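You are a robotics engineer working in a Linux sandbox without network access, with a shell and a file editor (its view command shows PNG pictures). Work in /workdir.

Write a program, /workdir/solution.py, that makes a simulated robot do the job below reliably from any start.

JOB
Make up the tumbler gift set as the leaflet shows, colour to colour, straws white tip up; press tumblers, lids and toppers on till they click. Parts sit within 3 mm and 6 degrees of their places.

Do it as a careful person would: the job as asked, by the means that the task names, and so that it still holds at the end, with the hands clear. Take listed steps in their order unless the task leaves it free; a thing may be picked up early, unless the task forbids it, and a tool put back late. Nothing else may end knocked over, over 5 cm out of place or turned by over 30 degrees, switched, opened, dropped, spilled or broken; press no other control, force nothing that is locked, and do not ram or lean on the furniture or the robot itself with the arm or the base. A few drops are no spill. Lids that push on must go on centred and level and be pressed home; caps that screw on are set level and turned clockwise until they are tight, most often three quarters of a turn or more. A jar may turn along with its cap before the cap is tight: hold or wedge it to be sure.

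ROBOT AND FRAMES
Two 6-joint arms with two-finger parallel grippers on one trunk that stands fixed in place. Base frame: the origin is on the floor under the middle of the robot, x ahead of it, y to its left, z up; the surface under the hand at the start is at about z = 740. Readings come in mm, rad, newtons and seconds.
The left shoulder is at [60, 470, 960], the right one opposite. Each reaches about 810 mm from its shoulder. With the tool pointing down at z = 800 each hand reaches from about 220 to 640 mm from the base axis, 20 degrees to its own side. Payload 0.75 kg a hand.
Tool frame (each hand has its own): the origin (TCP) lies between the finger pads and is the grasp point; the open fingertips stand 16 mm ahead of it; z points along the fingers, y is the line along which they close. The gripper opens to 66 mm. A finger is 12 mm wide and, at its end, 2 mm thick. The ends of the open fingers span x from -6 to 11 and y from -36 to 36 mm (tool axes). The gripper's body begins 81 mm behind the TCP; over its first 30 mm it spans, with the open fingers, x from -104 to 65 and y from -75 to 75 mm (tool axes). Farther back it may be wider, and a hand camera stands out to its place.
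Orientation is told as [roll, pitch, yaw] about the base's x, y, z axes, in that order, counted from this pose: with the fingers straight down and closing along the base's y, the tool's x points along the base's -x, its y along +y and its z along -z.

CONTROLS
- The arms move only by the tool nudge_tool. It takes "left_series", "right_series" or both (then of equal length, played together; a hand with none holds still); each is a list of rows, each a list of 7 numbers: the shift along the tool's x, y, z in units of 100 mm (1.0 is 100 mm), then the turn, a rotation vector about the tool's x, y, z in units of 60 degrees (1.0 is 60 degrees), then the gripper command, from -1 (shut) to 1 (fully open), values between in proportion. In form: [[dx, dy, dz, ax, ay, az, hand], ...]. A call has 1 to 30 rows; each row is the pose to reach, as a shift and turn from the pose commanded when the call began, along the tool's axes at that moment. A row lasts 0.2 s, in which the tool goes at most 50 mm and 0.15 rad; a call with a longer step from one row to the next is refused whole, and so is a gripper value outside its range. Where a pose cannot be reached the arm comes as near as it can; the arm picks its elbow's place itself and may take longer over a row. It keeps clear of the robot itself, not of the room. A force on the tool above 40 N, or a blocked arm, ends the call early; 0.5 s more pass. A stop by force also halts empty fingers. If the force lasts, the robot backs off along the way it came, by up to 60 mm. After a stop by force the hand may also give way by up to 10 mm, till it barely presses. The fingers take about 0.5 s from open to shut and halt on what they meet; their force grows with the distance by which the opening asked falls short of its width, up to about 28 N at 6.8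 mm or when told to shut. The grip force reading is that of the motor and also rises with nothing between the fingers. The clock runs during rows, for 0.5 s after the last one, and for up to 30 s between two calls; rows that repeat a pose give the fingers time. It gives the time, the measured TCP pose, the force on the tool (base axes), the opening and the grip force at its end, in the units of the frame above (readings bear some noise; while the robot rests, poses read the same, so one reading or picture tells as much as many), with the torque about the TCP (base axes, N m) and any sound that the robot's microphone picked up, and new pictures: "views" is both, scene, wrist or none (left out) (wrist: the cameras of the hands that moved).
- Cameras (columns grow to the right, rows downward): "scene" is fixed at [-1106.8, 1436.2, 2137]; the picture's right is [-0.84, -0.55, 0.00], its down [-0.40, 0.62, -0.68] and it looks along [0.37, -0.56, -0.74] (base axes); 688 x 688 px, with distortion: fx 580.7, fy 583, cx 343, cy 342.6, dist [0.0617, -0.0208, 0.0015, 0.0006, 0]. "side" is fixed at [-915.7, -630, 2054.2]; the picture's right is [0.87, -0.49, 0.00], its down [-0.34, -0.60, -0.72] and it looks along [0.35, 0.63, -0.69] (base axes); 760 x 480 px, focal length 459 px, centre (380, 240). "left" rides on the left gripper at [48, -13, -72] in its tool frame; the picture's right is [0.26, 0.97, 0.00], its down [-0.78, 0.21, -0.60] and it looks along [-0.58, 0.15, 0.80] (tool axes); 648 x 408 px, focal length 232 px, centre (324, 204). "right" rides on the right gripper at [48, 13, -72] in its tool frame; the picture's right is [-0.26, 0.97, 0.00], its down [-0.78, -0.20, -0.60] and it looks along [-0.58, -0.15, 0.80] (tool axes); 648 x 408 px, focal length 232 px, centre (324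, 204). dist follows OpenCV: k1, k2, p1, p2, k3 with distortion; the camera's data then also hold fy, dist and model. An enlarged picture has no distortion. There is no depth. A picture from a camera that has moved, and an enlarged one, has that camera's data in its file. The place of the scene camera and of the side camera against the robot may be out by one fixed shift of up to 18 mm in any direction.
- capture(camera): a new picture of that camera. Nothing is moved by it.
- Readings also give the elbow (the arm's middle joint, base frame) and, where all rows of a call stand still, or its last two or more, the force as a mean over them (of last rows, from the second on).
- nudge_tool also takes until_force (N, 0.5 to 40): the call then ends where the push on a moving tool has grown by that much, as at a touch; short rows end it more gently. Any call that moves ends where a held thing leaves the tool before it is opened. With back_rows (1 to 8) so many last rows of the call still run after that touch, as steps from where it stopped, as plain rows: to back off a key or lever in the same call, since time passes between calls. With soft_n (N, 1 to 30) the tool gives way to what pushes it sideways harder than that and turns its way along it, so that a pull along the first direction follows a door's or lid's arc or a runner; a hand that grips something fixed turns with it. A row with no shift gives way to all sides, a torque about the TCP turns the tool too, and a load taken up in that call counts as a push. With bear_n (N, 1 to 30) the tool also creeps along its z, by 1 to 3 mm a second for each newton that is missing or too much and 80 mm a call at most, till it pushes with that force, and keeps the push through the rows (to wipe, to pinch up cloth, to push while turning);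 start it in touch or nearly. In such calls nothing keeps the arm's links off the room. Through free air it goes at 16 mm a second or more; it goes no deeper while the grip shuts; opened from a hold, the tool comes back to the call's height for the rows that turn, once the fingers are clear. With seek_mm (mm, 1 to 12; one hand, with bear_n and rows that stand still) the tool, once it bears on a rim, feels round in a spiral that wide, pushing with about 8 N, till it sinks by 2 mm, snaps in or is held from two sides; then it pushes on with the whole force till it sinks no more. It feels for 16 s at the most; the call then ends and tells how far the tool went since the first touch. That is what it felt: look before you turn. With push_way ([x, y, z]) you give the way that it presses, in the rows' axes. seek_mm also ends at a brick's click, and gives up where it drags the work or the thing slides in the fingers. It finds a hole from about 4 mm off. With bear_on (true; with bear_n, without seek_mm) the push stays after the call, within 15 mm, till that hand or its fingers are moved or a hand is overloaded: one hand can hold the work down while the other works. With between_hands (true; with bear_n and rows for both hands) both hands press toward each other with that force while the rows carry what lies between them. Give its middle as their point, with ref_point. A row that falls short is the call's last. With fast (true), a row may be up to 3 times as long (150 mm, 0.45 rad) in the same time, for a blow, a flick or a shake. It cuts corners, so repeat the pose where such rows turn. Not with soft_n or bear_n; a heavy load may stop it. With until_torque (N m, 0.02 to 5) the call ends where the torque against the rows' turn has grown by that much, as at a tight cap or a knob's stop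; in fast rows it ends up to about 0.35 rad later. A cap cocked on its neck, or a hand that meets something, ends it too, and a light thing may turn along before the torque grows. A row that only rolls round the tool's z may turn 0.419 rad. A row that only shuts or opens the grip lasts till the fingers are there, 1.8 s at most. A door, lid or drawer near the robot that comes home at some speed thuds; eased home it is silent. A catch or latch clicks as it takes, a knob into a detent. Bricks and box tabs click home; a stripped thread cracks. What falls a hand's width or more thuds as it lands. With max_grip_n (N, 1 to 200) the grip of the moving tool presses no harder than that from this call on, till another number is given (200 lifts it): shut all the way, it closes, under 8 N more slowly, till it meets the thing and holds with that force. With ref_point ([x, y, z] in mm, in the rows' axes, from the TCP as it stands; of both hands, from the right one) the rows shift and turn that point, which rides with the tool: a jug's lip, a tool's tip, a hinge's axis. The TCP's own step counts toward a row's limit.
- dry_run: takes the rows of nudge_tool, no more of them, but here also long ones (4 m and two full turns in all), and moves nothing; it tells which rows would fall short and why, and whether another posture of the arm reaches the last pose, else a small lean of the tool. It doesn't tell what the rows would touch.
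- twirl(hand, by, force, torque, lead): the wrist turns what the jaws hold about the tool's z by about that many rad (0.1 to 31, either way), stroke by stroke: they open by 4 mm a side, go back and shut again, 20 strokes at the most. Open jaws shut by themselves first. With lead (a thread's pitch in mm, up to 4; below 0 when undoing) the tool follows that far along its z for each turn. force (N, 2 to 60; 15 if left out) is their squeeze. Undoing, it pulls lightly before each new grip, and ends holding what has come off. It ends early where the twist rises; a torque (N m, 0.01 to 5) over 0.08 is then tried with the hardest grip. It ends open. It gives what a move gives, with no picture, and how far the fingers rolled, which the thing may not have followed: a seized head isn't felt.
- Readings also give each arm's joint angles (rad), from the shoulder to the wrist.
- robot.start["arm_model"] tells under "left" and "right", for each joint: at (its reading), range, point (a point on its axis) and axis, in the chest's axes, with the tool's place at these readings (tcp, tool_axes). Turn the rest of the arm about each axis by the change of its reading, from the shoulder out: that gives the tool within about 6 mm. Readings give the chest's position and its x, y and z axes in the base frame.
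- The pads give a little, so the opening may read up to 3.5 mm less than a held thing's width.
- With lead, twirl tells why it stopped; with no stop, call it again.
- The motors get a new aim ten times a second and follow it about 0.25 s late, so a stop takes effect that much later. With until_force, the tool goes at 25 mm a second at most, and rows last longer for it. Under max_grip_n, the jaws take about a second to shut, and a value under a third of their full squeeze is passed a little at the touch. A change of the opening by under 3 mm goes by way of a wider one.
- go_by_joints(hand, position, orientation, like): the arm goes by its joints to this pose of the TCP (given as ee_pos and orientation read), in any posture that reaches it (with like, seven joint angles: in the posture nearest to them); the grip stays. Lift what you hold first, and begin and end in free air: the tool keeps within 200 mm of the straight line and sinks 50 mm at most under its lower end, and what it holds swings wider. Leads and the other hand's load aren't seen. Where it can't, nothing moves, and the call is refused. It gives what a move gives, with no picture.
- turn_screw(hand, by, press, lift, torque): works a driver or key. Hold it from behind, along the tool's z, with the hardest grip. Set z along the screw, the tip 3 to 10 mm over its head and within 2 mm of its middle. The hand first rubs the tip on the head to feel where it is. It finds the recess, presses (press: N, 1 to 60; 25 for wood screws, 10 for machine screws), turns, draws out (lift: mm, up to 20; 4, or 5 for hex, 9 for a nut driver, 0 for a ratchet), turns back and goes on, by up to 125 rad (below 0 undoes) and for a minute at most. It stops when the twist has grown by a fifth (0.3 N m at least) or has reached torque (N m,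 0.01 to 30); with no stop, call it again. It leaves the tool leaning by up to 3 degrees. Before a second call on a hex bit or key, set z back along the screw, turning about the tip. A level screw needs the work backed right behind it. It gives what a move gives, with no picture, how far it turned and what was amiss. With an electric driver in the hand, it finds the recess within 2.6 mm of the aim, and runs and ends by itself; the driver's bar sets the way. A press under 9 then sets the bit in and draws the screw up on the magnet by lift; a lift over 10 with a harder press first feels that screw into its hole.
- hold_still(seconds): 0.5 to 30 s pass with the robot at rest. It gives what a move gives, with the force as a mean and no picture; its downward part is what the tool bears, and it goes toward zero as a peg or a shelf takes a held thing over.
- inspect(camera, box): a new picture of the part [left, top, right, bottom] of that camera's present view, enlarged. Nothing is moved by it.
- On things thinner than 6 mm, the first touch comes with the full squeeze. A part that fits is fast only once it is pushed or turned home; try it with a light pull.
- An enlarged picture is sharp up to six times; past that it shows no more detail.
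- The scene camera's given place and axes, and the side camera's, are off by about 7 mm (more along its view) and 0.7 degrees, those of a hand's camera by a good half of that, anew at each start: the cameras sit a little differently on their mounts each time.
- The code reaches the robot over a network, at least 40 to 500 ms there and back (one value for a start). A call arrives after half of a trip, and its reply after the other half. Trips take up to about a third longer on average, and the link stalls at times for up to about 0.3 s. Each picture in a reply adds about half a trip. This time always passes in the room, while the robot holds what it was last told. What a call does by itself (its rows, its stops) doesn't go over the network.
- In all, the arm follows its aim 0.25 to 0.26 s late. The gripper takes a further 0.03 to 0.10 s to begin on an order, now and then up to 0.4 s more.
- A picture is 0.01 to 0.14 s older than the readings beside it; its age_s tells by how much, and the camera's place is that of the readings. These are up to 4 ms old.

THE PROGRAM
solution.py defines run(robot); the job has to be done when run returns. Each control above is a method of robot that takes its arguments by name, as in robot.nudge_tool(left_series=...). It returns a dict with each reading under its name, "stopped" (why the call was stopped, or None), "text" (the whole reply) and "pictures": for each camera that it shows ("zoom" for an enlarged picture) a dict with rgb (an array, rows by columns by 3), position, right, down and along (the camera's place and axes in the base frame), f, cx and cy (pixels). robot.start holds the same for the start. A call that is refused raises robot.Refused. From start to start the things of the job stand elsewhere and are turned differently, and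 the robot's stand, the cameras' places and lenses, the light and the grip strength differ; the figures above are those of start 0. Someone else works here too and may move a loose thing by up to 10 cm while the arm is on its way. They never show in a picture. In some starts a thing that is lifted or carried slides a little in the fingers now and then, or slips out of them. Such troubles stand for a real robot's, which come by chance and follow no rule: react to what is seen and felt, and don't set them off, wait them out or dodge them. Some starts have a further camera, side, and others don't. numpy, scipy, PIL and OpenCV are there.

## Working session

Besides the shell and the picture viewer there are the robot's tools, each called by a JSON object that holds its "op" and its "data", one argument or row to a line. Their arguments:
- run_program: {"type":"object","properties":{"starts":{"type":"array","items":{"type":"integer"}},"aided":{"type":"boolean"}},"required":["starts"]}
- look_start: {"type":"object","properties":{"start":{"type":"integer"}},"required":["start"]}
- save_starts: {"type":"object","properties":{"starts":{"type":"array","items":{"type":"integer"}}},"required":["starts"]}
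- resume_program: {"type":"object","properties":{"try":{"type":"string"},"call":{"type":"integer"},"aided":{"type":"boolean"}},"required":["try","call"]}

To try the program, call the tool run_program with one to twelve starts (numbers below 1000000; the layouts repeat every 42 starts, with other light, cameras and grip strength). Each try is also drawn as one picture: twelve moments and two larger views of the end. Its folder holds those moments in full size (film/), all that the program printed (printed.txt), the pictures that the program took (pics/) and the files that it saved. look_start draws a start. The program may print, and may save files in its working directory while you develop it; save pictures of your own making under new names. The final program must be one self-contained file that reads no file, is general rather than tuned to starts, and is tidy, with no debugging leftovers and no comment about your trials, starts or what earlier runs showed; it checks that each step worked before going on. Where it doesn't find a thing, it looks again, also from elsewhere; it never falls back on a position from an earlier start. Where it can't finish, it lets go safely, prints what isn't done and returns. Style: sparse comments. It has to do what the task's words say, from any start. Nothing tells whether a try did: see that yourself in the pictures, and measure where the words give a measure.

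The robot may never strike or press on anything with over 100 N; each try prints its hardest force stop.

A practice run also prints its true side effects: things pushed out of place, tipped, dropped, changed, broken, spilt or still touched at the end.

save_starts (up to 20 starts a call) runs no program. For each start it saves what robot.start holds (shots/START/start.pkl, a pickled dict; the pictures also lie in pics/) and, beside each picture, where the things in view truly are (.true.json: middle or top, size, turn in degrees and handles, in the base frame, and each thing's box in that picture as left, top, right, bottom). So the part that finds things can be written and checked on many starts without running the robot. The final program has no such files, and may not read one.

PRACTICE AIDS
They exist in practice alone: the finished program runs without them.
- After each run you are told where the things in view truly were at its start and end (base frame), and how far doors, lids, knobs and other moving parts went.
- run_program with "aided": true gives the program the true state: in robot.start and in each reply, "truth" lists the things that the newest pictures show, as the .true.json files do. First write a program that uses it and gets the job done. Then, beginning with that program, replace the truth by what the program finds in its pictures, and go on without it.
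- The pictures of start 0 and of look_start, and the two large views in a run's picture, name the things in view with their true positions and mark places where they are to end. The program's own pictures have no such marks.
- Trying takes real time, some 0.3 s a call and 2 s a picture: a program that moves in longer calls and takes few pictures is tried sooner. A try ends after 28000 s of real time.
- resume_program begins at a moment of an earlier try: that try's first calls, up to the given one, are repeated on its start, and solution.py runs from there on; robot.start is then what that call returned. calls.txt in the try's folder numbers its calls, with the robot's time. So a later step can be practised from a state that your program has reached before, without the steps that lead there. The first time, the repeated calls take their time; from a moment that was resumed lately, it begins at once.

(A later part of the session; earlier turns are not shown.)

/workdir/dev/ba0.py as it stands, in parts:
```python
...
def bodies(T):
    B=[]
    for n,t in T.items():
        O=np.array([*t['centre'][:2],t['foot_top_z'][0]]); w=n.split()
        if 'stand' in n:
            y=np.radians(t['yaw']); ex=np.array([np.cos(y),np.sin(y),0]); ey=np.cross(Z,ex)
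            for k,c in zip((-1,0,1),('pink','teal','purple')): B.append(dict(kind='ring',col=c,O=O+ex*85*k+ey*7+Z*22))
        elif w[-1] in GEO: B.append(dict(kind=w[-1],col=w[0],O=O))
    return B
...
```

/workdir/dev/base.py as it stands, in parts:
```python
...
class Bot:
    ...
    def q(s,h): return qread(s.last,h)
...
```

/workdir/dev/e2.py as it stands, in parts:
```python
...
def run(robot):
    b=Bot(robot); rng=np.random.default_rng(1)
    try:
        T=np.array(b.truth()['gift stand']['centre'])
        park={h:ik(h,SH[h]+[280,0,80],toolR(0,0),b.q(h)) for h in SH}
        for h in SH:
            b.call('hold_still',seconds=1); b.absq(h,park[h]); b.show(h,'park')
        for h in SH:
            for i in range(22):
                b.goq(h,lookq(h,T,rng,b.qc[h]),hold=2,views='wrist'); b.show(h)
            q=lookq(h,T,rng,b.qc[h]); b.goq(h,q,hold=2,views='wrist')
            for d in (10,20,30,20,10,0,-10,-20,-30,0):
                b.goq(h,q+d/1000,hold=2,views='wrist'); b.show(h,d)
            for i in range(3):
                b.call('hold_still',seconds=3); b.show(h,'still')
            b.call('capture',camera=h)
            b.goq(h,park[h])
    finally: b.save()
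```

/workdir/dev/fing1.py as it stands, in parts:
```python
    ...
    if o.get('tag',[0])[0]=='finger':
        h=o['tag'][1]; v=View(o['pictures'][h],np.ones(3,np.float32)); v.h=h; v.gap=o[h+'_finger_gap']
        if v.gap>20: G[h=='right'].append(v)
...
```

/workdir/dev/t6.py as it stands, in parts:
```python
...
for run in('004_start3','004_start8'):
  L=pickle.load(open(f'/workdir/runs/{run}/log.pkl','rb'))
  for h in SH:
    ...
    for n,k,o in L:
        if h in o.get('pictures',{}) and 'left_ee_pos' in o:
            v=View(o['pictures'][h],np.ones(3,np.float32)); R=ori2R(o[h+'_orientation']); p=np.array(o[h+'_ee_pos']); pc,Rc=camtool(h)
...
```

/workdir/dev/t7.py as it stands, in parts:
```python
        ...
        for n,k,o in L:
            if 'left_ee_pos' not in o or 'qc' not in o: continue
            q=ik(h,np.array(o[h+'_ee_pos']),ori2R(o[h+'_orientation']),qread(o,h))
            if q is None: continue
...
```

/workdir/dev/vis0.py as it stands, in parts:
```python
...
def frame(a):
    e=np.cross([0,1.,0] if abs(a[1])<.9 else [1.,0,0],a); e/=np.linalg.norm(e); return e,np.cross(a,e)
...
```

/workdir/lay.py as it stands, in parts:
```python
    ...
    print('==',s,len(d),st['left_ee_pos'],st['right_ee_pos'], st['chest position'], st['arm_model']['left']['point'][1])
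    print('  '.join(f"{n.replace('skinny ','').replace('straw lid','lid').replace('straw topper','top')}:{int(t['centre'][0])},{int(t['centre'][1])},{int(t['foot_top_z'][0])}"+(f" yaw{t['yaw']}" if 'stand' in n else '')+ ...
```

View /workdir/pics/m.png

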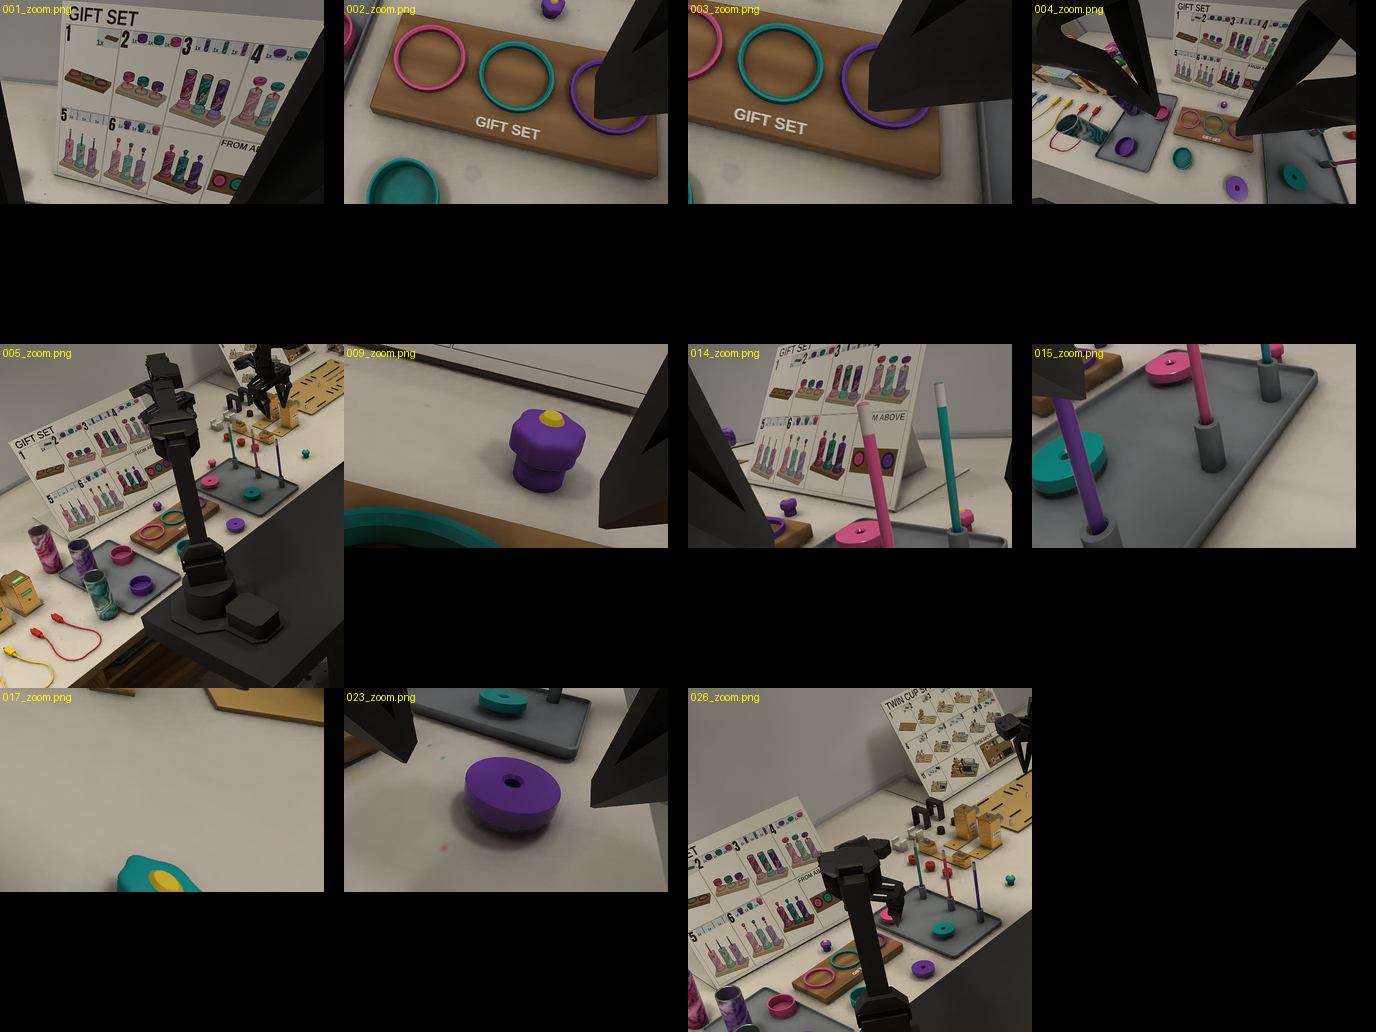

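```bash
mkdir -p /workdir/dev/src; cd /workdir/dev/src; cat > 1_kin.py <<'E'
"""Make up the tumbler gift set: boots, tumblers, lids, straws and toppers, colour to colour.

One Kalman filter holds the arms' calibration and the pose of every part. It is fed by fitting
the parts' outlines to the pictures of the hand cameras, and every grasp and fit is steered by it.
"""
import itertools
from collections import namedtuple

import cv2
import numpy as np
from scipy.spatial.transform import Rotation

# ---------------------------------------------------------------- geometry (mm, rad, N)

TABLE = 740.0
TRAY_FLOOR = 744.0
UP = np.array([0.0, 0.0, 1.0])
DOWN = np.diag([-1.0, 1.0, -1.0])
DEG = np.pi / 180


def norm(v):
    return np.linalg.norm(v, axis=-1)


def unit(v):
    return v / np.maximum(norm(v), 1e-9)[..., None]


def ramp(x, low, high):
    return np.clip((x - low) / (high - low), 0, 1)


def rotation(vector):
    return Rotation.from_rotvec(vector).as_matrix()


def rotvec(matrix):
    return Rotation.from_matrix(matrix).as_rotvec()


def spin(axis, angle):
    angle = np.asarray(angle, float)
    i, j = (axis + 1) % 3, (axis + 2) % 3
    m = np.zeros(angle.shape + (3, 3))
    m[..., axis, axis] = 1
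    m[..., i, i] = m[..., j, j] = np.cos(angle)
    m[..., j, i] = np.sin(angle)
    m[..., i, j] = -np.sin(angle)
    return m


def swing(a, b):
    """The least rotation that takes direction a to direction b."""
    axis = np.cross(a, b)
    return rotation(unit(axis) * np.arctan2(norm(axis), a @ b))


def attitude(yaw, tilt):
    """Tool axes with level jaws; a positive tilt leans the hand towards its camera."""
    return spin(2, yaw) @ spin(1, -np.asarray(tilt)) @ DOWN


def carried(twists, arm):
    """Twists (6 by n) told about a point that lies `arm` farther on."""
    moved = twists.copy()
    moved[:3] += np.cross(twists[3:].T, arm).T
    return moved


# ---------------------------------------------------------------- the arms

UPPER_ARM, FOREARM, HAND = np.hypot(300, 59.55), 300.0, 199.8
CRANK = np.arctan2(59.55, 300)
LOWEST = np.array([-3.0, -1.75, 0.1, -2.95, 0.24, -2.95])
HIGHEST = np.array([3.0, 1.2, 3.05, 2.95, 2.12, 2.95])
GRIP = np.array([3.5, 0.0, 12.0])

Chain = namedtuple('Chain', 'p R elbow wrist axes')


def shoulder(side):
    return np.array([60.0, -470.0 * side, 960.0])


def forward(side, q):
    waist = spin(2, side * q[..., 0])
    elbow = shoulder(side) + (waist @ spin(1, q[..., 1] + CRANK))[..., 2] * UPPER_ARM
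    forearm = waist @ spin(1, q[..., 1] + q[..., 2])
    wrist = elbow + forearm[..., 2] * FOREARM
    rolled = forearm @ spin(2, side * q[..., 3])
    R = rolled @ spin(1, q[..., 4]) @ spin(2, side * q[..., 5])
    axes = np.stack([side * waist[..., 2], waist[..., 1], waist[..., 1],
                     side * forearm[..., 2], rolled[..., 1], side * R[..., 2]], -2)
    return Chain(wrist + R[..., 2] * HAND, R, elbow, wrist, axes)


def inverse(side, p, R):
    """Joint angles with the wrist bent downward; NaN beyond reach."""
    d = p - R[..., 2] * HAND - shoulder(side)
    span = norm(d)
    span = np.where((span > 60) & (span < UPPER_ARM + FOREARM - 0.2), span, np.nan)
    heading = np.arctan2(d[..., 1], d[..., 0])
    slope = np.arctan2(norm(d[..., :2]), d[..., 2])
    upper = slope - np.arccos((UPPER_ARM ** 2 + span ** 2 - FOREARM ** 2) / (2 * UPPER_ARM * span))
    fore = slope + np.arccos((FOREARM ** 2 + span ** 2 - UPPER_ARM ** 2) / (2 * FOREARM * span))
    m = np.swapaxes(spin(2, heading) @ spin(1, fore), -1, -2) @ R
    return np.stack([side * heading, upper - CRANK, fore - upper + CRANK,
                     side * np.arctan2(m[..., 1, 2], m[..., 0, 2]),
                     np.arccos(np.clip(m[..., 2, 2], -1, 1)),
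                     side * np.arctan2(m[..., 2, 1], -m[..., 2, 0])], -1)


def within_limits(q):
    return ((q >= LOWEST) & (q <= HIGHEST)).all(-1)


def levers(side, chain, point):
    """How a point of the hand moves with each joint (... by 6 by 3)."""
    base = np.broadcast_to(shoulder(side), chain.p.shape)
    pivots = np.stack([base, base, chain.elbow] + [chain.wrist] * 3, -2)
    return np.cross(chain.axes, point[..., None, :] - pivots)


def gravity(side, q, payload=0.0):
    """Torque of the arm's weight about each joint, in N m."""
    chain = forward(side, q)
    hand = chain.wrist + chain.R @ np.array([-15.0, 0.0, 90.0])
    masses = ((0.8, (shoulder(side) + 2 * chain.elbow) / 3, 2),
              (0.74, 0.4 * chain.elbow + 0.6 * chain.wrist, 3), (0.7, hand, 6), (payload, chain.p, 6))
    return sum(-0.00981 * kg * levers(side, chain, centre)[..., 2] * (np.arange(6) < joints)
               for kg, centre, joints in masses)


def camera_mount(side):
    along = unit(np.array([-0.5768, -0.1528 * side, 0.8025]))
    right = np.array([-0.256 * side, 0.9667, 0.0])
    right = unit(right - along * (right @ along))
    return np.array([48.0, 12.7 * side, -72.0]), np.stack([right, np.cross(along, right), along], 1)


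# Cross-sections of a finger (x from, x to, y from, y to, z) and the hand's blocks, in tool axes.
FINGER = np.array([[-2, 8, 0, 2.5, 16], [-12.5, 15, 2.5, 15, -14], [-23, 32, 5, 24, -42],
                   [-27, 29, 4, 25, -55], [-23, 18, 3, 26, -81]])
FINGER_EDGES = (((-1.81, 0, 16), (-12.31, 2.88, -14), (-1, -1, 0)),
                ((-1.81, 0, 16), (7.9, 0, 15.9), (0, -1, 1)),
                ((7.87, 2.36, 16), (12.06, 10.61, -4), (1, 1, 1)))


def hand_blocks(side):
    return (((-30, 25), (-75, 75), (-105, -81)), ((-30, 25), (-30, 30), (-210, -105)),
            ((-106, -60), (-24, 24), (-135, -92)), ((-60, -30), (-15, 15), (-135, -105)),
            ((25, 66), (13 * side - 12, 13 * side + 12), (-98, -68)))


def finger_hulls(gap):
    rings = [[[(x, k * (gap / 2 + y), s[4]) for x in s[:2] for y in s[2:4]] for s in FINGER] for k in (1, -1)]
    return [np.array(a + b) for finger in rings for a, b in zip(finger, finger[1:])]


def finger_points(gap):
    heights = np.r_[np.arange(16, -15, -5), np.arange(-24, -82, -9)]
    sections = np.stack([np.interp(-heights, -FINGER[:, 4], column) for column in FINGER.T], 1)
    return np.array([(x, k * (gap / 2 + y), s[4]) for s in sections for k in (1, -1)
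                     for x, y in ((s[0], s[2]), (s[1], s[2]), (s[0], s[3]), (s[1], s[3]),
                                  (s[:2].mean(), s[3]))])


def block_points(side):
    points = []
    for block in hand_blocks(side):
        ticks = [np.linspace(a, b, int((b - a) / 20) + 2) for a, b in block]
        points += [p for p in itertools.product(*ticks) if any(c in ends for c, ends in zip(p, block))]
    return np.array(points)


E
cat > 2_vision.py <<'E'
# ---------------------------------------------------------------- the parts

COLOURS = ('pink', 'teal', 'purple')
HUES = {'pink': (326, 21), 'teal': (177, 19), 'purple': (259, 22), 'wood': (26, 13), 'yellow': (49, 12)}
RING_PITCH = 86.0

# A part is a stack of tubes about its axis, told from the middle of its underside.
Piece = namedtuple('Piece', 'paint bore radius foot top bevel_foot bevel_top x', defaults=(0.0, 0.0, 0.0))


def pieces_of(kind, colour):
    if kind == 'stand':
        return [Piece(c, 31.2, 35.3, 22, 30, x=RING_PITCH * (i - 1)) for i, c in enumerate(colour)]
    return {
        'boot': [Piece(colour, 0, 30, 0, 26, 1.5, 0.3)],
        'tumbler': [Piece('swirl', 0, 26.5, 0, 126, 1.5), Piece('plain', 24.3, 26.5, 126, 130),
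                    Piece('mouth', 0, 24.3, 129.9, 130)],
        'lid': [Piece(colour, 0, 27, 7.5, 18), Piece('hidden', 0, 24, 0, 7.5)],
        'straw': [Piece(colour, 0, 4, 0, 145), Piece('plain', 0, 4, 145, 165)],
        'topper': [Piece(colour, 0, 8.5, 0, 12), Piece(colour, 0, 11.1, 12, 21.5, 1.5, 1.5),
                   Piece('yellow', 0, 4, 21.5, 24.5, 0, 1.5)],
    }[kind]


class Thing:
    def __init__(self, kind, colour, index):
        self.kind, self.colour = kind, colour
        self.slot = slice(index, index + 6)
        self.pieces = pieces_of(kind, colour)
        self.height = max(piece.top for piece in self.pieces)
        self.radius = max(piece.radius for piece in self.pieces)
        self.p = self.R = None
        self.holder = None
        self.seated = False

    def __str__(self):
        return self.kind if self.kind == 'stand' else f'{self.colour} {self.kind}'


def piece_outline(piece, eye, spacing):
    """Points and outward normals of a piece's silhouette, seen from `eye` in the part's frame."""
    r, a, b = piece.radius, piece.bevel_foot, piece.bevel_top
    corners = [(piece.bore, piece.foot), (r - a, piece.foot), (r, piece.foot + a),
               (r, piece.top - b), (r - b, piece.top), (piece.bore, piece.top)]
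    if piece.paint in COLOURS and piece.bore:
        corners[-1:] = [(piece.bore + 1.5, piece.top), (piece.bore, piece.top - 1.5)]
    corners = np.array(list(dict.fromkeys(corners)), float)
    faces = unit((np.roll(corners, -1, 0) - corners)[:, ::-1] * [1, -1])
    centre = np.array([piece.x, 0, 0])
    eye = eye - centre
    angles = np.linspace(0, 2 * np.pi, int(np.clip(2 * np.pi * r / spacing, 16, 72)), endpoint=False)
    radial = np.stack([np.cos(angles), np.sin(angles), 0 * angles], 1)
    points, normals = [], []
    for i, (reach, z) in enumerate(corners):
        if reach > 0:
            ring = reach * radial + z * UP
            before, after = (f[0] * radial + f[1] * UP for f in (faces[i - 1], faces[i]))
            s, t = ((eye - ring) * before).sum(1), ((eye - ring) * after).sum(1)
            points.append(ring[s * t < 0])
            normals.append((before * abs(t)[:, None] + after * abs(s)[:, None])[s * t < 0])
    length = piece.top - b - piece.foot - a
    if norm(eye[:2]) > r + 1 and length > 2:
        count = int(np.clip(length / spacing, 1, 30))
        heights = piece.foot + a + (np.arange(count) + 0.5) * length / count
        for way in (1, -1):
            angle = np.arctan2(eye[1], eye[0]) + way * np.arccos(r / norm(eye[:2]))
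            out = np.array([np.cos(angle), np.sin(angle), 0])
            points.append(r * out + np.outer(heights, UP))
            normals.append(np.tile(out, (count, 1)))
    return np.concatenate(points) + centre, unit(np.concatenate(normals))


def first_hits(eye, rays, tubes):
    """Index of the tube that each ray meets first, or -1."""
    centre = np.array([p + R[:, 0] * piece.x for _, piece, p, R in tubes])
    axis = np.array([R[:, 2] for *_, R in tubes])
    bore, radius, foot, top = np.array([piece[1:5] for _, piece, *_ in tubes], float).T
    offset = eye - centre
    height, climb = (offset * axis).sum(1), rays @ axis.T + 1e-12
    a, b = 1 - climb ** 2 + 1e-12, rays @ offset.T - height * climb
    c = (offset ** 2).sum(1) - height ** 2
    ends = (foot - height) / climb, (top - height) / climb
    with np.errstate(invalid='ignore'):
        outer, inner = (np.sqrt(b * b - a * (c - r ** 2)) for r in (radius, bore))
        enter = np.maximum(np.minimum(*ends), (-b - outer) / a)
        leave = np.minimum(np.maximum(*ends), (-b + outer) / a)
        enter = np.where(abs(enter * a + b) < inner, (-b + inner) / a, enter)
        enter = np.where((enter < leave) & (enter > 0), enter, np.inf)
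    return np.where(np.isfinite(enter.min(1)), enter.argmin(1), -1)


# ---------------------------------------------------------------- pictures


def tint(image, colour):
    a = image[..., 0] - (image[..., 1] + image[..., 2]) / 2
    b = (image[..., 1] - image[..., 2]) * 0.866
    chroma = np.hypot(a, b)
    hue, width = HUES[colour]
    off = abs((np.arctan2(b, a) / DEG - hue + 180) % 360 - 180)
    return ramp(off, 1.3 * width, 0.7 * width) * ramp(chroma / (image.max(-1) + 1), 0.15, 0.3) * ramp(chroma, 6, 14)


def white_balance(rgb):
    image = rgb.astype(np.float32)
    high, low = image.max(2), image.min(2)
    grey = image[(high > 90) & (high < 245) & (high - low < 0.25 * high)]
    if len(grey) < 500:
        return np.ones(3, np.float32)
    return 1 / np.median(grey / grey.mean(1, keepdims=True), 0)


def sample(image, uv):
    uv = uv.astype(np.float32)
    return cv2.remap(image, uv[..., 0], uv[..., 1], cv2.INTER_LINEAR, borderMode=cv2.BORDER_REPLICATE)


class View:
    """A hand camera's picture. The filter keeps its place p and axes R up to date."""

    def __init__(self, arm, picture):
        self.arm, self.q = arm, arm.q.copy()
        self.image = picture['rgb'].astype(np.float32) * arm.balance
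        self.f = picture['f']
        self.centre = np.array([picture['cx'], picture['cy']]) - 0.5
        self.p = self.R = self.free = None
        self.tints = {}

    def tint(self, colour):
        if colour not in self.tints:
            self.tints[colour] = tint(cv2.GaussianBlur(self.image, (0, 0), 0.7), colour).astype(np.float32)
        return self.tints[colour]

    def depth(self, points):
        return (points - self.p) @ self.R[:, 2]

    def project(self, points):
        d = (points - self.p) @ self.R
        return self.centre + self.f * d[..., :2] / np.maximum(d[..., 2:], 1)

    def mask(self, hulls):
        self.free = np.zeros(self.image.shape[:2], np.uint8)
        self.free[4:-4, 4:-4] = 1
        for hull in hulls:
            if self.depth(hull).max() > 10:
                corners = np.clip(self.project(hull), -20000, 20000).astype(np.int32)
                cv2.fillConvexPoly(self.free, cv2.convexHull(corners), 0)
        self.free = cv2.erode(self.free, np.ones((7, 7), np.uint8)).astype(np.float32)

    def sees(self, points):
        points = np.atleast_2d(points)
        return (sample(self.free, self.project(points)[None])[0] > 0.99) & (self.depth(points) > 20)

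    def edges(self, uv, normal, paint, colour, window):
        """Offsets along the normals to the best edge of that paint, and where one was found."""
        steps = np.arange(-window - 3, window + 3.1, 0.5)
        lines = uv[:, None] + steps[:, None] * normal[:, None]
        tangent = (normal[:, ::-1] * [1, -1])[:, None]
        strip = sum(sample(self.image, lines + k * tangent) for k in (-1, 0, 1)) / 3
        change = strip[:, 2:] - strip[:, :-2]
        rise = change.mean(2)
        whole = np.sqrt(((change - rise[..., None]) ** 2).sum(2) + 0.3 * rise ** 2)
        strength, inside = whole[:, 5:-5], strip[:, 2:-10].max(2)
        if paint in HUES:
            own = tint(strip, paint)
            score = np.maximum(own[:, 3:-9], own[:, 1:-11]) * (1 - np.minimum(own[:, 11:-1], own[:, 12:]))
        elif paint in ('mouth', 'finger'):
            strength = np.maximum(rise[:, 5:-5], 0) / 2
            score = ramp(inside, 130, 70) ** 2 if paint == 'mouth' else ramp(inside, 80, 50)
        else:
            score = 1 / (1 + (whole[:, 10:] / 5) ** 2)
            if paint == 'swirl':
                score = score * (1 - tint(strip[:, 11:-1], colour))
        score = score * strength * np.exp(-0.5 * (steps[6:-6] / window) ** 2)
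        score[:, 1:-1] *= (strength[:, 1:-1] >= strength[:, 2:]) & (strength[:, 1:-1] >= strength[:, :-2])
        best, rows = score[:, 1:-1].argmax(1) + 1, np.arange(len(uv))
        a, b, c = (strength[rows, best + k] for k in (-1, 0, 1))
        return steps[6:-6][best] + 0.25 * np.clip((a - c) / (a - 2 * b + c - 1e-6), -1, 1), score[rows, best] > 2.5

    def best_shift(self, uv, normal, field, spread, width):
        """The shift in the picture that puts `field` inside an outline and not outside it."""
        reach = min(3 * np.sqrt(np.linalg.eigvalsh(spread)[-1]) + 1, 60)
        ticks = np.linspace(-reach, reach, 2 * int(min(reach, 20)) + 1)
        shifts = np.stack(np.meshgrid(ticks, ticks), -1).reshape(-1, 2)
        width = max(width, 0.6 * (ticks[1] - ticks[0]))
        field = cv2.GaussianBlur(field, (0, 0), 0.6 * width)
        points = uv + shifts[:, None]
        score = (sample(field, points - width * normal) - sample(field, points + width * normal)).mean(1)
        unlikely = (shifts @ np.linalg.inv(spread + np.eye(2)) * shifts).sum(1)
        return shifts[(score - 0.008 * unlikely).argmax()]


# ---------------------------------------------------------------- the filter

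ARM_SPREAD = np.r_[np.array([0.8, 0.8, 0.8, 2.5, 2.5, 3.0]) * DEG, np.array([0.1, 0.15, 0.4, 0.4]) * DEG,
                   4, 4, 4, [0.25 * DEG] * 3, [0.9] * 3, [0.18 * DEG] * 3]
OFFSET, FLEX, MOUNT, DRIFT = slice(0, 6), slice(6, 10), slice(10, 16), slice(16, 22)

Outline = namedtuple('Outline', 'paint points normals')
Fit = namedtuple('Fit', 'seen share surprise')


def matches(fit):
    return fit.seen >= 8 and fit.share > 0.45 and fit.surprise < 40


class World:
    """Each arm's joint offsets, flex, camera mount and drift, and the pose of every thing."""

    def __init__(self, arms):
        self.arms = arms
        self.things = []
        self.x = np.zeros(2 * len(ARM_SPREAD))
        self.P = np.diag(np.tile(ARM_SPREAD, 2) ** 2)
        self.drifted_at = {arm: arm.q for arm in arms}

    def add(self, kind, colour):
        thing = Thing(kind, colour, len(self.x))
        self.x, self.P = np.pad(self.x, (0, 6)), np.pad(self.P, (0, 6))
        self.things.append(thing)
        return thing

    def known(self):
        return [thing for thing in self.things if thing.p is not None]

    def part(self, arm, which):
        start = self.arms.index(arm) * len(ARM_SPREAD)
        return slice(start + which.start, start + which.stop)

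    def bend(self, arm, q):
        load = gravity(arm.side, q)
        return self.x[self.part(arm, OFFSET)] + load * np.pad(self.x[self.part(arm, FLEX)], 1)

    def chain(self, arm, q):
        """Where the arm truly is when its joints read q."""
        chain = forward(arm.side, q + self.bend(arm, q))
        drift = self.x[self.part(arm, DRIFT)]
        return chain._replace(p=chain.p + drift[:3], R=rotation(drift[3:]) @ chain.R)

    def tool(self, arm):
        return self.chain(arm, arm.q)[:2]

    def joints(self, arm, p, R):
        """The readings at which the tool truly has this pose."""
        drift = self.x[self.part(arm, DRIFT)]
        true = inverse(arm.side, p - drift[:3], rotation(-drift[3:]) @ R)
        return true - self.bend(arm, true - self.bend(arm, true))

    def camera(self, arm, q):
        p, R = self.chain(arm, q)[:2]
        place, axes = camera_mount(arm.side)
        mount = self.x[self.part(arm, MOUNT)]
        return p + R @ (place + mount[:3]), R @ rotation(mount[3:]) @ axes

    def local(self, thing):
        change = self.x[thing.slot]
        return thing.p + change[:3], rotation(change[3:]) @ thing.R

    def pose(self, thing):
        p, R = self.local(thing)
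        if thing.holder:
            at, axes = self.tool(thing.holder)
            return at + axes @ p, axes @ R
        return p, R

    def point(self, thing, height):
        p, R = self.pose(thing)
        return p + R[:, 2] * height

    def put(self, thing, p, R, spread, holder=None, pivot=0.0):
        """Start a thing's estimate afresh, in the base frame or in the holder's tool frame."""
        thing.p, thing.R, thing.holder = np.array(p, float), R, holder
        self.x[thing.slot] = self.P[thing.slot] = self.P[:, thing.slot] = 0
        self.loosen(thing, spread, pivot)

    def loosen(self, thing, spread, pivot=0.0):
        twists = carried(np.diag(np.array(spread, float) * [1, 1, 1, DEG, DEG, DEG]), -pivot * thing.R[:, 2])
        self.P[thing.slot, thing.slot] += twists @ twists.T

    def drift(self, arm, q, at_least=0.0):
        """The part of the arm's error that no model holds is renewed as the arm moves."""
        before, now = forward(arm.side, self.drifted_at[arm]), forward(arm.side, q)
        way = norm(now.p - before.p) + 200 * norm(rotvec(now.R @ before.R.T))
        keep = np.exp(-max(way + 4, at_least) / 250)
        part = self.part(arm, DRIFT)
        self.x[part] *= keep
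        self.P[part] *= keep
        self.P[:, part] *= keep
        self.P[part, part] += np.diag(ARM_SPREAD[DRIFT] ** 2) * (1 - keep ** 2)
        self.drifted_at[arm] = q

    def hand_twists(self, arm, q, point):
        chain = self.chain(arm, q)
        joints = np.vstack([levers(arm.side, chain, point).T, chain.axes.T])
        twists = np.zeros((6, len(self.x)))
        twists[:, self.part(arm, OFFSET)] = joints
        twists[:, self.part(arm, FLEX)] = (joints * gravity(arm.side, q))[:, 1:5]
        twists[:, self.part(arm, DRIFT)] = carried(np.eye(6), point - chain.p)
        return twists, np.kron(np.eye(2), chain.R)

    def twists(self, view, thing, point):
        """How a thing (None: the camera's own fingers) moves against the camera with the state."""
        twists, turned = self.hand_twists(view.arm, view.q, point)
        twists = -twists * (thing is not None)
        twists[:, self.part(view.arm, MOUNT)] = -carried(turned, point - view.p)
        if thing and thing.holder:
            hand, turned = self.hand_twists(thing.holder, thing.holder.q, point)
            twists += hand
            twists[:, thing.slot] = turned
        elif thing:
            twists[:, thing.slot] = np.eye(6)
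        return twists

    def aim(self, view):
        view.p, view.R = self.camera(view.arm, view.q)

    def view(self, arm, picture):
        view = View(arm, picture)
        self.aim(view)
        hulls = []
        for other in self.arms:
            chain = self.chain(other, other.q)
            parts = finger_hulls(other.gap)
            if other is not arm:
                parts += [np.array(list(itertools.product(*block))) for block in hand_blocks(other.side)]
            hulls += [chain.p + part @ chain.R.T for part in parts]
        view.mask(hulls)
        return view

    def outlines(self, view, thing):
        """The stretches of a thing's silhouette that nothing hides and that stand out."""
        tubes = [(other, piece, *pose) for other in self.known() for pose in [self.pose(other)]
                 for piece in other.pieces]
        shades = np.array([other.colour if piece.paint == 'swirl' else piece.paint
                           for other, piece, *_ in tubes] + [''])
        found = []
        for i, (other, piece, p, R) in enumerate(tubes):
            if other is not thing or piece.paint == 'hidden':
                continue
            pixel = max(view.depth(p + R @ [piece.x, 0, (piece.foot + piece.top) / 2]), 40) / view.f
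            if piece.paint == 'plain' and pixel > 0.8 or piece.radius < 3 * pixel:
                continue
            points, normals = piece_outline(piece, (view.p - p) @ R, 5 * pixel)
            points, normals = p + points @ R.T, normals @ R.T
            inner, outer = (first_hits(view.p, unit(points + k * normals - view.p), tubes)
                            for k in (-1.0, max(1.5, 3 * pixel)))
            keep = view.sees(points) & (inner == i) & (shades[outer] != shades[i])
            if piece.paint == 'swirl':
                keep &= shades[outer] != 'plain'
            if keep.any():
                found.append(Outline(piece.paint, points[keep], normals[keep]))
        return found

    def finger_outlines(self, view):
        p, R = self.chain(view.arm, view.q)[:2]
        found = []
        for (a, b, out), way in itertools.product(FINGER_EDGES, (1, -1)):
            a, b = (p + R @ ((np.array(end) + [0, view.arm.gap / 2, 0]) * [1, way, 1]) for end in (a, b))
            normal = unit(np.cross(a - view.p, b - view.p))
            normal *= np.sign(normal @ R @ (np.array(out) * [1, way, 1]))
            found.append(Outline('finger', a + np.outer(np.linspace(0.12, 0.88, 8), b - a), np.tile(normal, (8, 1))))
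        return found

    def fit(self, view, thing, keep=True):
        """Fit a thing's outline to a picture; a fit that matches updates the filter."""
        before = self.x.copy()
        result, update = Fit(0, 0.0, 0.0), None
        for window in (None, 4, 2.5, 2):
            self.aim(view)
            outlines = self.outlines(view, thing) if thing else self.finger_outlines(view)
            seen = sum(len(o.points) for o in outlines)
            if seen < 6:
                result = Fit(seen, 0.0, 0.0)
                break
            origin = self.pose(thing)[0] if thing else view.p
            twists = self.twists(view, thing, origin)
            spread = twists @ self.P @ twists.T
            rows = self.edge_rows(view, thing, outlines, origin, spread, window)
            if rows is None:
                continue
            information, pull, share = solve_edges(rows, spread, twists @ (self.x - before))
            gain = np.linalg.inv(np.eye(6) + information @ spread)
            self.x = before + self.P @ twists.T @ gain @ pull
            result = Fit(seen, share, gain @ pull @ spread @ gain @ pull)
            update = self.P @ twists.T, gain @ information
        if keep and matches(result):
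            self.P = self.P - update[0] @ update[1] @ update[0].T
            self.P = (self.P + self.P.T) / 2
        else:
            self.x = before
        self.aim(view)
        return result

    def edge_rows(self, view, thing, outlines, origin, spread, window):
        """For each outline: offsets in pixels, their gradients, validity and pixels per mm."""
        rows = []
        for paint, points, normals in outlines:
            uv, normal = view.project(points), unit((normals @ view.R)[:, :2])
            d = (points - view.p) @ view.R
            scale = view.f / np.median(d[:, 2])
            slope = np.c_[normal, -(normal * d[:, :2]).sum(1) / d[:, 2]] * view.f / d[:, 2:] @ view.R.T
            gradient = np.c_[slope, np.cross(points - origin, slope)]
            if window:
                offsets, found = view.edges(uv, normal, paint, thing and thing.colour, window * max(1, scale / 2.5))
            elif paint in COLOURS + ('swirl', 'mouth') and len(uv) >= 6:
                across = scale * view.R[:, :2].T @ carried(np.eye(6), points.mean(0) - origin)[:3]
                shift = view.best_shift(uv, normal, shade_field(view, paint, thing.colour, scale),
                                        across @ spread @ across.T, 1.2 if thing.kind == 'stand' else 2.0)
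                offsets, found, scale = normal @ shift, np.ones(len(uv), bool), 2 * scale + 6
            else:
                continue
            rows.append((offsets, gradient, found, scale))
        return rows or None

    def find_mount(self, view):
        """Place the camera on its hand by the edges of the open fingers."""
        ticks = np.arange(-14, 14.1, 1.5)
        shifts = np.array(list(itertools.product(ticks, repeat=3)))
        R = self.chain(view.arm, view.q).R
        dark = cv2.GaussianBlur(ramp(view.image.max(2), 95, 55).astype(np.float32), (0, 0), 1.5)
        score = -0.013 * (shifts ** 2).sum(1)
        for _, points, normals in self.finger_outlines(view):
            uv, normal = view.project(points - (shifts @ R.T)[:, None]), unit((normals @ view.R)[:, :2])
            score += (sample(dark, uv - 3 * normal) - sample(dark, uv + 3 * normal)).sum(1)
        self.x[self.part(view.arm, MOUNT)][:3] += shifts[score.argmax()]
        return matches(self.fit(view, None))


def shade_field(view, paint, colour, scale):
    if paint == 'mouth':
        high, low = view.image.max(2), view.image.min(2)
        return (ramp(high, 125, 85) * ramp(high - low, 30, 15)).astype(np.float32)
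    if paint == 'swirl':
        size = 2 * int(5 * scale) + 3
        return cv2.morphologyEx(view.tint(colour), cv2.MORPH_CLOSE, np.ones((size, size), np.uint8))
    return view.tint(paint)


def solve_edges(rows, spread, moved):
    """Robustly boil edge offsets down to information on the relative pose.

    Each outline may be a little off as a whole and a little fat or thin.
    """
    offsets, gradient, found = (np.concatenate([row[k] for row in rows]) for k in range(3))
    group = np.concatenate([np.full(len(row[0]), i) for i, row in enumerate(rows)])
    scales = np.array([row[3] for row in rows])
    slack = np.c_[0.12 * gradient[:, :3], (0.25 + 0.08 * scales)[group]]
    slack = (slack[:, None] * np.eye(len(rows))[group][..., None]).reshape(len(group), -1)
    design, wanted = np.c_[gradient, slack], offsets + gradient @ moved
    tolerance = np.maximum(0.9, 0.3 * scales)[group]
    base = found / (0.55 * tolerance) ** 2 / np.maximum(1, np.bincount(group) / 14)[group]
    misfit = offsets / 2
    for _ in range(4):
        weight = base / (1 + (misfit / tolerance) ** 2) ** 2
        square, pull = design.T @ (design * weight[:, None]), design.T @ (weight * wanted)
        loose = np.linalg.inv(square[6:, 6:] + np.eye(slack.shape[1]))
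        information = square[:6, :6] - square[:6, 6:] @ loose @ square[6:, :6]
        firm = pull[:6] - square[:6, 6:] @ loose @ pull[6:]
        step = spread @ np.linalg.solve(np.eye(6) + information @ spread, firm)
        misfit = wanted - design @ np.r_[step, loose @ (pull[6:] - square[6:, :6] @ step)]
    return information, firm, (found & (abs(misfit) < tolerance)).mean()


E
cd ..; cat > lib.py <<'E'
import glob,pickle,sys,json,os,time
for _f in sorted(glob.glob('/workdir/dev/src/*.py')): exec(compile(open(_f).read(),_f,'exec'))
np.set_printoptions(linewidth=200,suppress=True,precision=2)
def truth(s):
    d={}
    for f in glob.glob(f'/workdir/shots/{s}/pics/*.true.json'):
        for t in json.load(open(f))['things']: d[t['name']]=t
    return d
def tname(t): return 'gift stand' if t.kind=='stand' else t.colour+' '+{'tumbler':'skinny tumbler','lid':'straw lid','topper':'straw topper'}.get(t.kind,t.kind)
def tpose(t,T):
    a=T[tname(t)]; p=np.r_[a['centre'][:2],a['foot_top_z'][0]]; R=spin(2,a['yaw']*DEG)
    if t.kind=='stand': p=p+6*R[:,1]
    return p,R
def draw(w,v,things=None,k=1.5):
    im=cv2.resize(np.clip(v.image,0,255).astype(np.uint8),None,fx=k,fy=k,interpolation=cv2.INTER_CUBIC); w.aim(v)
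    for t in (things or w.known()):
        for paint,X,N in (w.outlines(v,t) if t else w.finger_outlines(v)):
            uv=v.project(X); n=unit((N@v.R)[:,:2]); sc=v.f/np.median(v.depth(X)); d,ok=v.edges(uv,n,paint,t and t.colour,2*max(1,sc/2.5))
            for a,b,g in zip(uv,d,ok):
                c=(0,255,0) if g and abs(b)<max(.9,.3*sc) else (255,255,0) if g else (255,0,0)
                cv2.circle(im,tuple(np.round(((a+.5)*k-.5)*8).astype(int)),8,c,-1,cv2.LINE_AA,3)
    m=cv2.resize(v.free,None,fx=k,fy=k)>.5
    cv2.drawContours(im,cv2.findContours(m.astype(np.uint8),cv2.RETR_LIST,cv2.CHAIN_APPROX_NONE)[0],-1,(0,120,255),1)
    return im[::-1,::-1,::-1].copy()
def sheet(ims,cols=2,out='/workdir/pics/m.png'):
    ims=ims+[np.zeros_like(ims[0])]*(-len(ims)%cols)
    cv2.imwrite(out,np.vstack([np.hstack(ims[i:i+cols]) for i in range(0,len(ims),cols)]))
E
cat > v1.py <<'E'
from lib import *
class A:
    def __init__(s,n,side): s.name=n; s.side=side
    def read(s,o):
        s.q=inverse(s.side,np.array(o[s.name+'_ee_pos']),Rotation.from_euler('xyz',o[s.name+'_orientation']).as_matrix()@DOWN); s.gap=o[s.name+'_finger_gap']
run=sys.argv[1]; L=pickle.load(open(f'/workdir/runs/{run}/log.pkl','rb')); T=truth(int(run.split('start')[1]))
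arms=[A('left',-1),A('right',1)]
for a in arms: a.read(L[0][2]); a.balance=white_balance(L[0][2]['pictures'][a.name]['rgb'])
w=World(arms); st=w.add('stand',COLOURS)
for k in('boot','tumbler','lid','straw','topper'):
    for c in COLOURS: w.add(k,c)
rng=np.random.default_rng(0)
for t in w.things:
    p,R=tpose(t,T); w.put(t,p+np.r_[rng.normal(0,2,2),0],R,[4,4,2.5,1,1,3] if t is not st else [1,1,.1,.05,.05,1])
for a in arms: print(w.find_mount(w.view(a,L[0][2]['pictures'][a.name])),w.x[w.part(a,MOUNT)])
ims=[]; n=0
for nm,k,o in L[1:]:
    if 'left_ee_pos' in o:
        for a in arms: a.read(o)
    for a in arms:
        pic=o.get('pictures',{}).get(a.name) or (k.get('camera')==a.name and o['pictures'].get('zoom'))
        if not pic: continue
        t0=time.time(); w.drift(a,a.q); v=w.view(a,pic); out=[]
        for t in sorted(w.things,key=lambda t:(t is not st)*norm(w.pose(t)[0]-v.p)):
            if norm(w.pose(t)[0]-v.p)>480: continue
            f=w.fit(v,t)
            if f.seen>=8: out.append(f"{str(t)[:2]}{t.kind[:3]} {f.seen} {f.share:.2f} {f.surprise:.0f}"+('' if matches(f) else '!!'))
        print(n,a.name[0],'%.2f'%(time.time()-t0),' | '.join(out)); n+=1
        if str(n-1) in sys.argv[2:]: ims.append(draw(w,v))
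for t in w.things: print(t,w.pose(t)[0]-tpose(t,T)[0],w.pose(t)[1][:2,2]/DEG,np.sqrt(np.diag(w.P)[t.slot][:3]))
for a in arms: print(w.x[w.part(a,OFFSET)]/DEG,w.x[w.part(a,FLEX)]/DEG,w.x[w.part(a,MOUNT)]*[1,1,1,57,57,57])
if ims: sheet(ims)
E
python3 v1.py 004_start3 0 3 12 26 | cut -c1-260
```

```text
True [-5.34 -1.24  1.14 -0.   -0.    0.  ]
True [-1.39 -1.5   4.5  -0.    0.    0.  ]
0 l 0.26 ststa 197 0.91 1 | pulid 27 0.93 0 | puboo 37 1.00 1 | tetum 14 0.57 0 | piboo 43 1.00 0 | teboo 21 1.00 1
1 l 0.27 ststa 190 0.93 2 | pulid 26 0.92 0 | teboo 19 0.84 1 | puboo 20 1.00 1
2 l 0.33 ststa 204 0.95 1 | pulid 17 1.00 0 | puboo 18 1.00 0 | tetum 108 0.89 3 | piboo 34 0.97 0 | pitum 37 0.49 4 | teboo 26 1.00 1 | telid 24 1.00 1
3 l 0.15 ststa 206 1.00 0 | puboo 23 1.00 2 | pitop 39 0.90 2 | teboo 35 0.94 3 | pilid 8 0.75 1
4 l 0.14 ststa 196 0.93 1 | piboo 9 1.00 1 | pulid 33 0.79 0 | teboo 50 0.94 1 | puboo 25 1.00 0
5 l 0.14 ststa 198 0.97 1 | puboo 41 1.00 2 | teboo 34 0.94 1 | pitop 39 0.92 1
6 l 0.13 ststa 185 0.95 1 | puboo 39 1.00 1 | pitop 22 1.00 0
7 l 0.16 ststa 208 0.94 1 | pulid 8 1.00 2 | puboo 43 1.00 2 | telid 24 0.79 2 | pilid 21 0.90 0
8 l 0.13 ststa 167 0.95 1 | puboo 39 1.00 0 | pitop 11 1.00 0
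9 l 0.21 ststa 173 0.91 1 | pulid 34 0.88 0 | puboo 42 1.00 0 | pitop 32 0.91 4 | tetum 85 0.88 4 | telid 9 0.89 0 | piboo 33 1.00 0 | teboo 15 1.00 1
10 l 0.19 ststa 188 0.86 0 | pulid 10 1.00 0 | puboo 26 1.00 0 | piboo 46 0.98 1 | teboo 20 1.00 0
11 l 0.20 ststa 252 0.92 0 | teboo 22 0.91 0 | puboo 41 1.00 0 | pitop 39 0.64 1
12 l 0.29 ststa 213 0.86 0 | pulid 31 1.00 0 | puboo 18 1.00 0 | piboo 20 0.95 0 | tetum 77 0.90 1 | teboo 26 0.85 0 | pitum 24 0.92 7
13 l 0.22 ststa 243 0.96 1 | puboo 18 0.94 1 | telid 24 0.96 0 | piboo 44 0.98 1 | teboo 36 0.92 0
14 l 0.24 ststa 197 0.91 0 | teboo 36 0.94 0 | puboo 45 1.00 1 | pitop 20 0.85 0 | putum 17 0.94 0 | pilid 8 0.88 0
15 l 0.20 ststa 206 0.94 1 | puboo 17 1.00 0 | telid 29 0.93 0 | piboo 36 1.00 1 | teboo 30 0.97 0
16 l 0.23 ststa 198 0.86 0 | piboo 36 0.97 0 | tetum 152 0.78 3 | teboo 31 0.94 0
17 l 0.19 ststa 196 0.92 1 | teboo 38 0.95 0 | puboo 18 1.00 2 | pitop 31 0.84 1
18 l 0.29 ststa 174 0.92 1 | pulid 20 1.00 0 | tetum 88 0.76 1 | piboo 43 0.98 0 | puboo 36 1.00 0 | teboo 33 0.94 0 | pitop 39 0.85 3
19 l 0.18 ststa 236 0.91 1 | puboo 15 1.00 1 | telid 18 0.67 0 | piboo 43 1.00 0 | teboo 34 0.97 0
20 l 0.17 ststa 236 0.86 0 | pulid 18 1.00 0 | puboo 36 1.00 0 | teboo 23 0.96 0 | telid 22 0.82 1 | pilid 19 1.00 0
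21 l 0.14 ststa 185 0.99 1 | puboo 35 1.00 1 | teboo 39 0.92 1 | pitop 40 0.90 0
22 l 0.15 ststa 208 0.91 0 | pulid 10 1.00 0 | tetum 25 0.92 1 | piboo 35 1.00 0 | teboo 24 1.00 0
23 l 0.17 ststa 206 0.89 1 | pulid 16 1.00 0 | tetum 35 0.94 2 | piboo 35 0.97 0 | telid 10 0.80 0 | teboo 16 1.00 0
24 l 0.18 ststa 200 0.89 0 | pulid 22 1.00 1 | puboo 16 1.00 0 | tetum 46 0.93 1 | piboo 34 0.94 0 | telid 14 0.93 0 | teboo 11 1.00 0
25 l 0.17 ststa 198 0.90 0 | pulid 29 1.00 0 | puboo 22 1.00 0 | tetum 63 0.84 0 | piboo 33 1.00 0 | telid 19 0.95 0
26 l 0.19 ststa 200 0.89 1 | pulid 28 0.96 0 | puboo 21 1.00 0 | tetum 65 0.85 0 | piboo 34 0.97 0 | telid 18 0.94 0
27 l 0.17 ststa 202 0.91 0 | pulid 22 1.00 0 | puboo 15 1.00 0 | tetum 47 0.87 1 | piboo 34 1.00 0 | telid 14 0.93 0 | teboo 11 1.00 0
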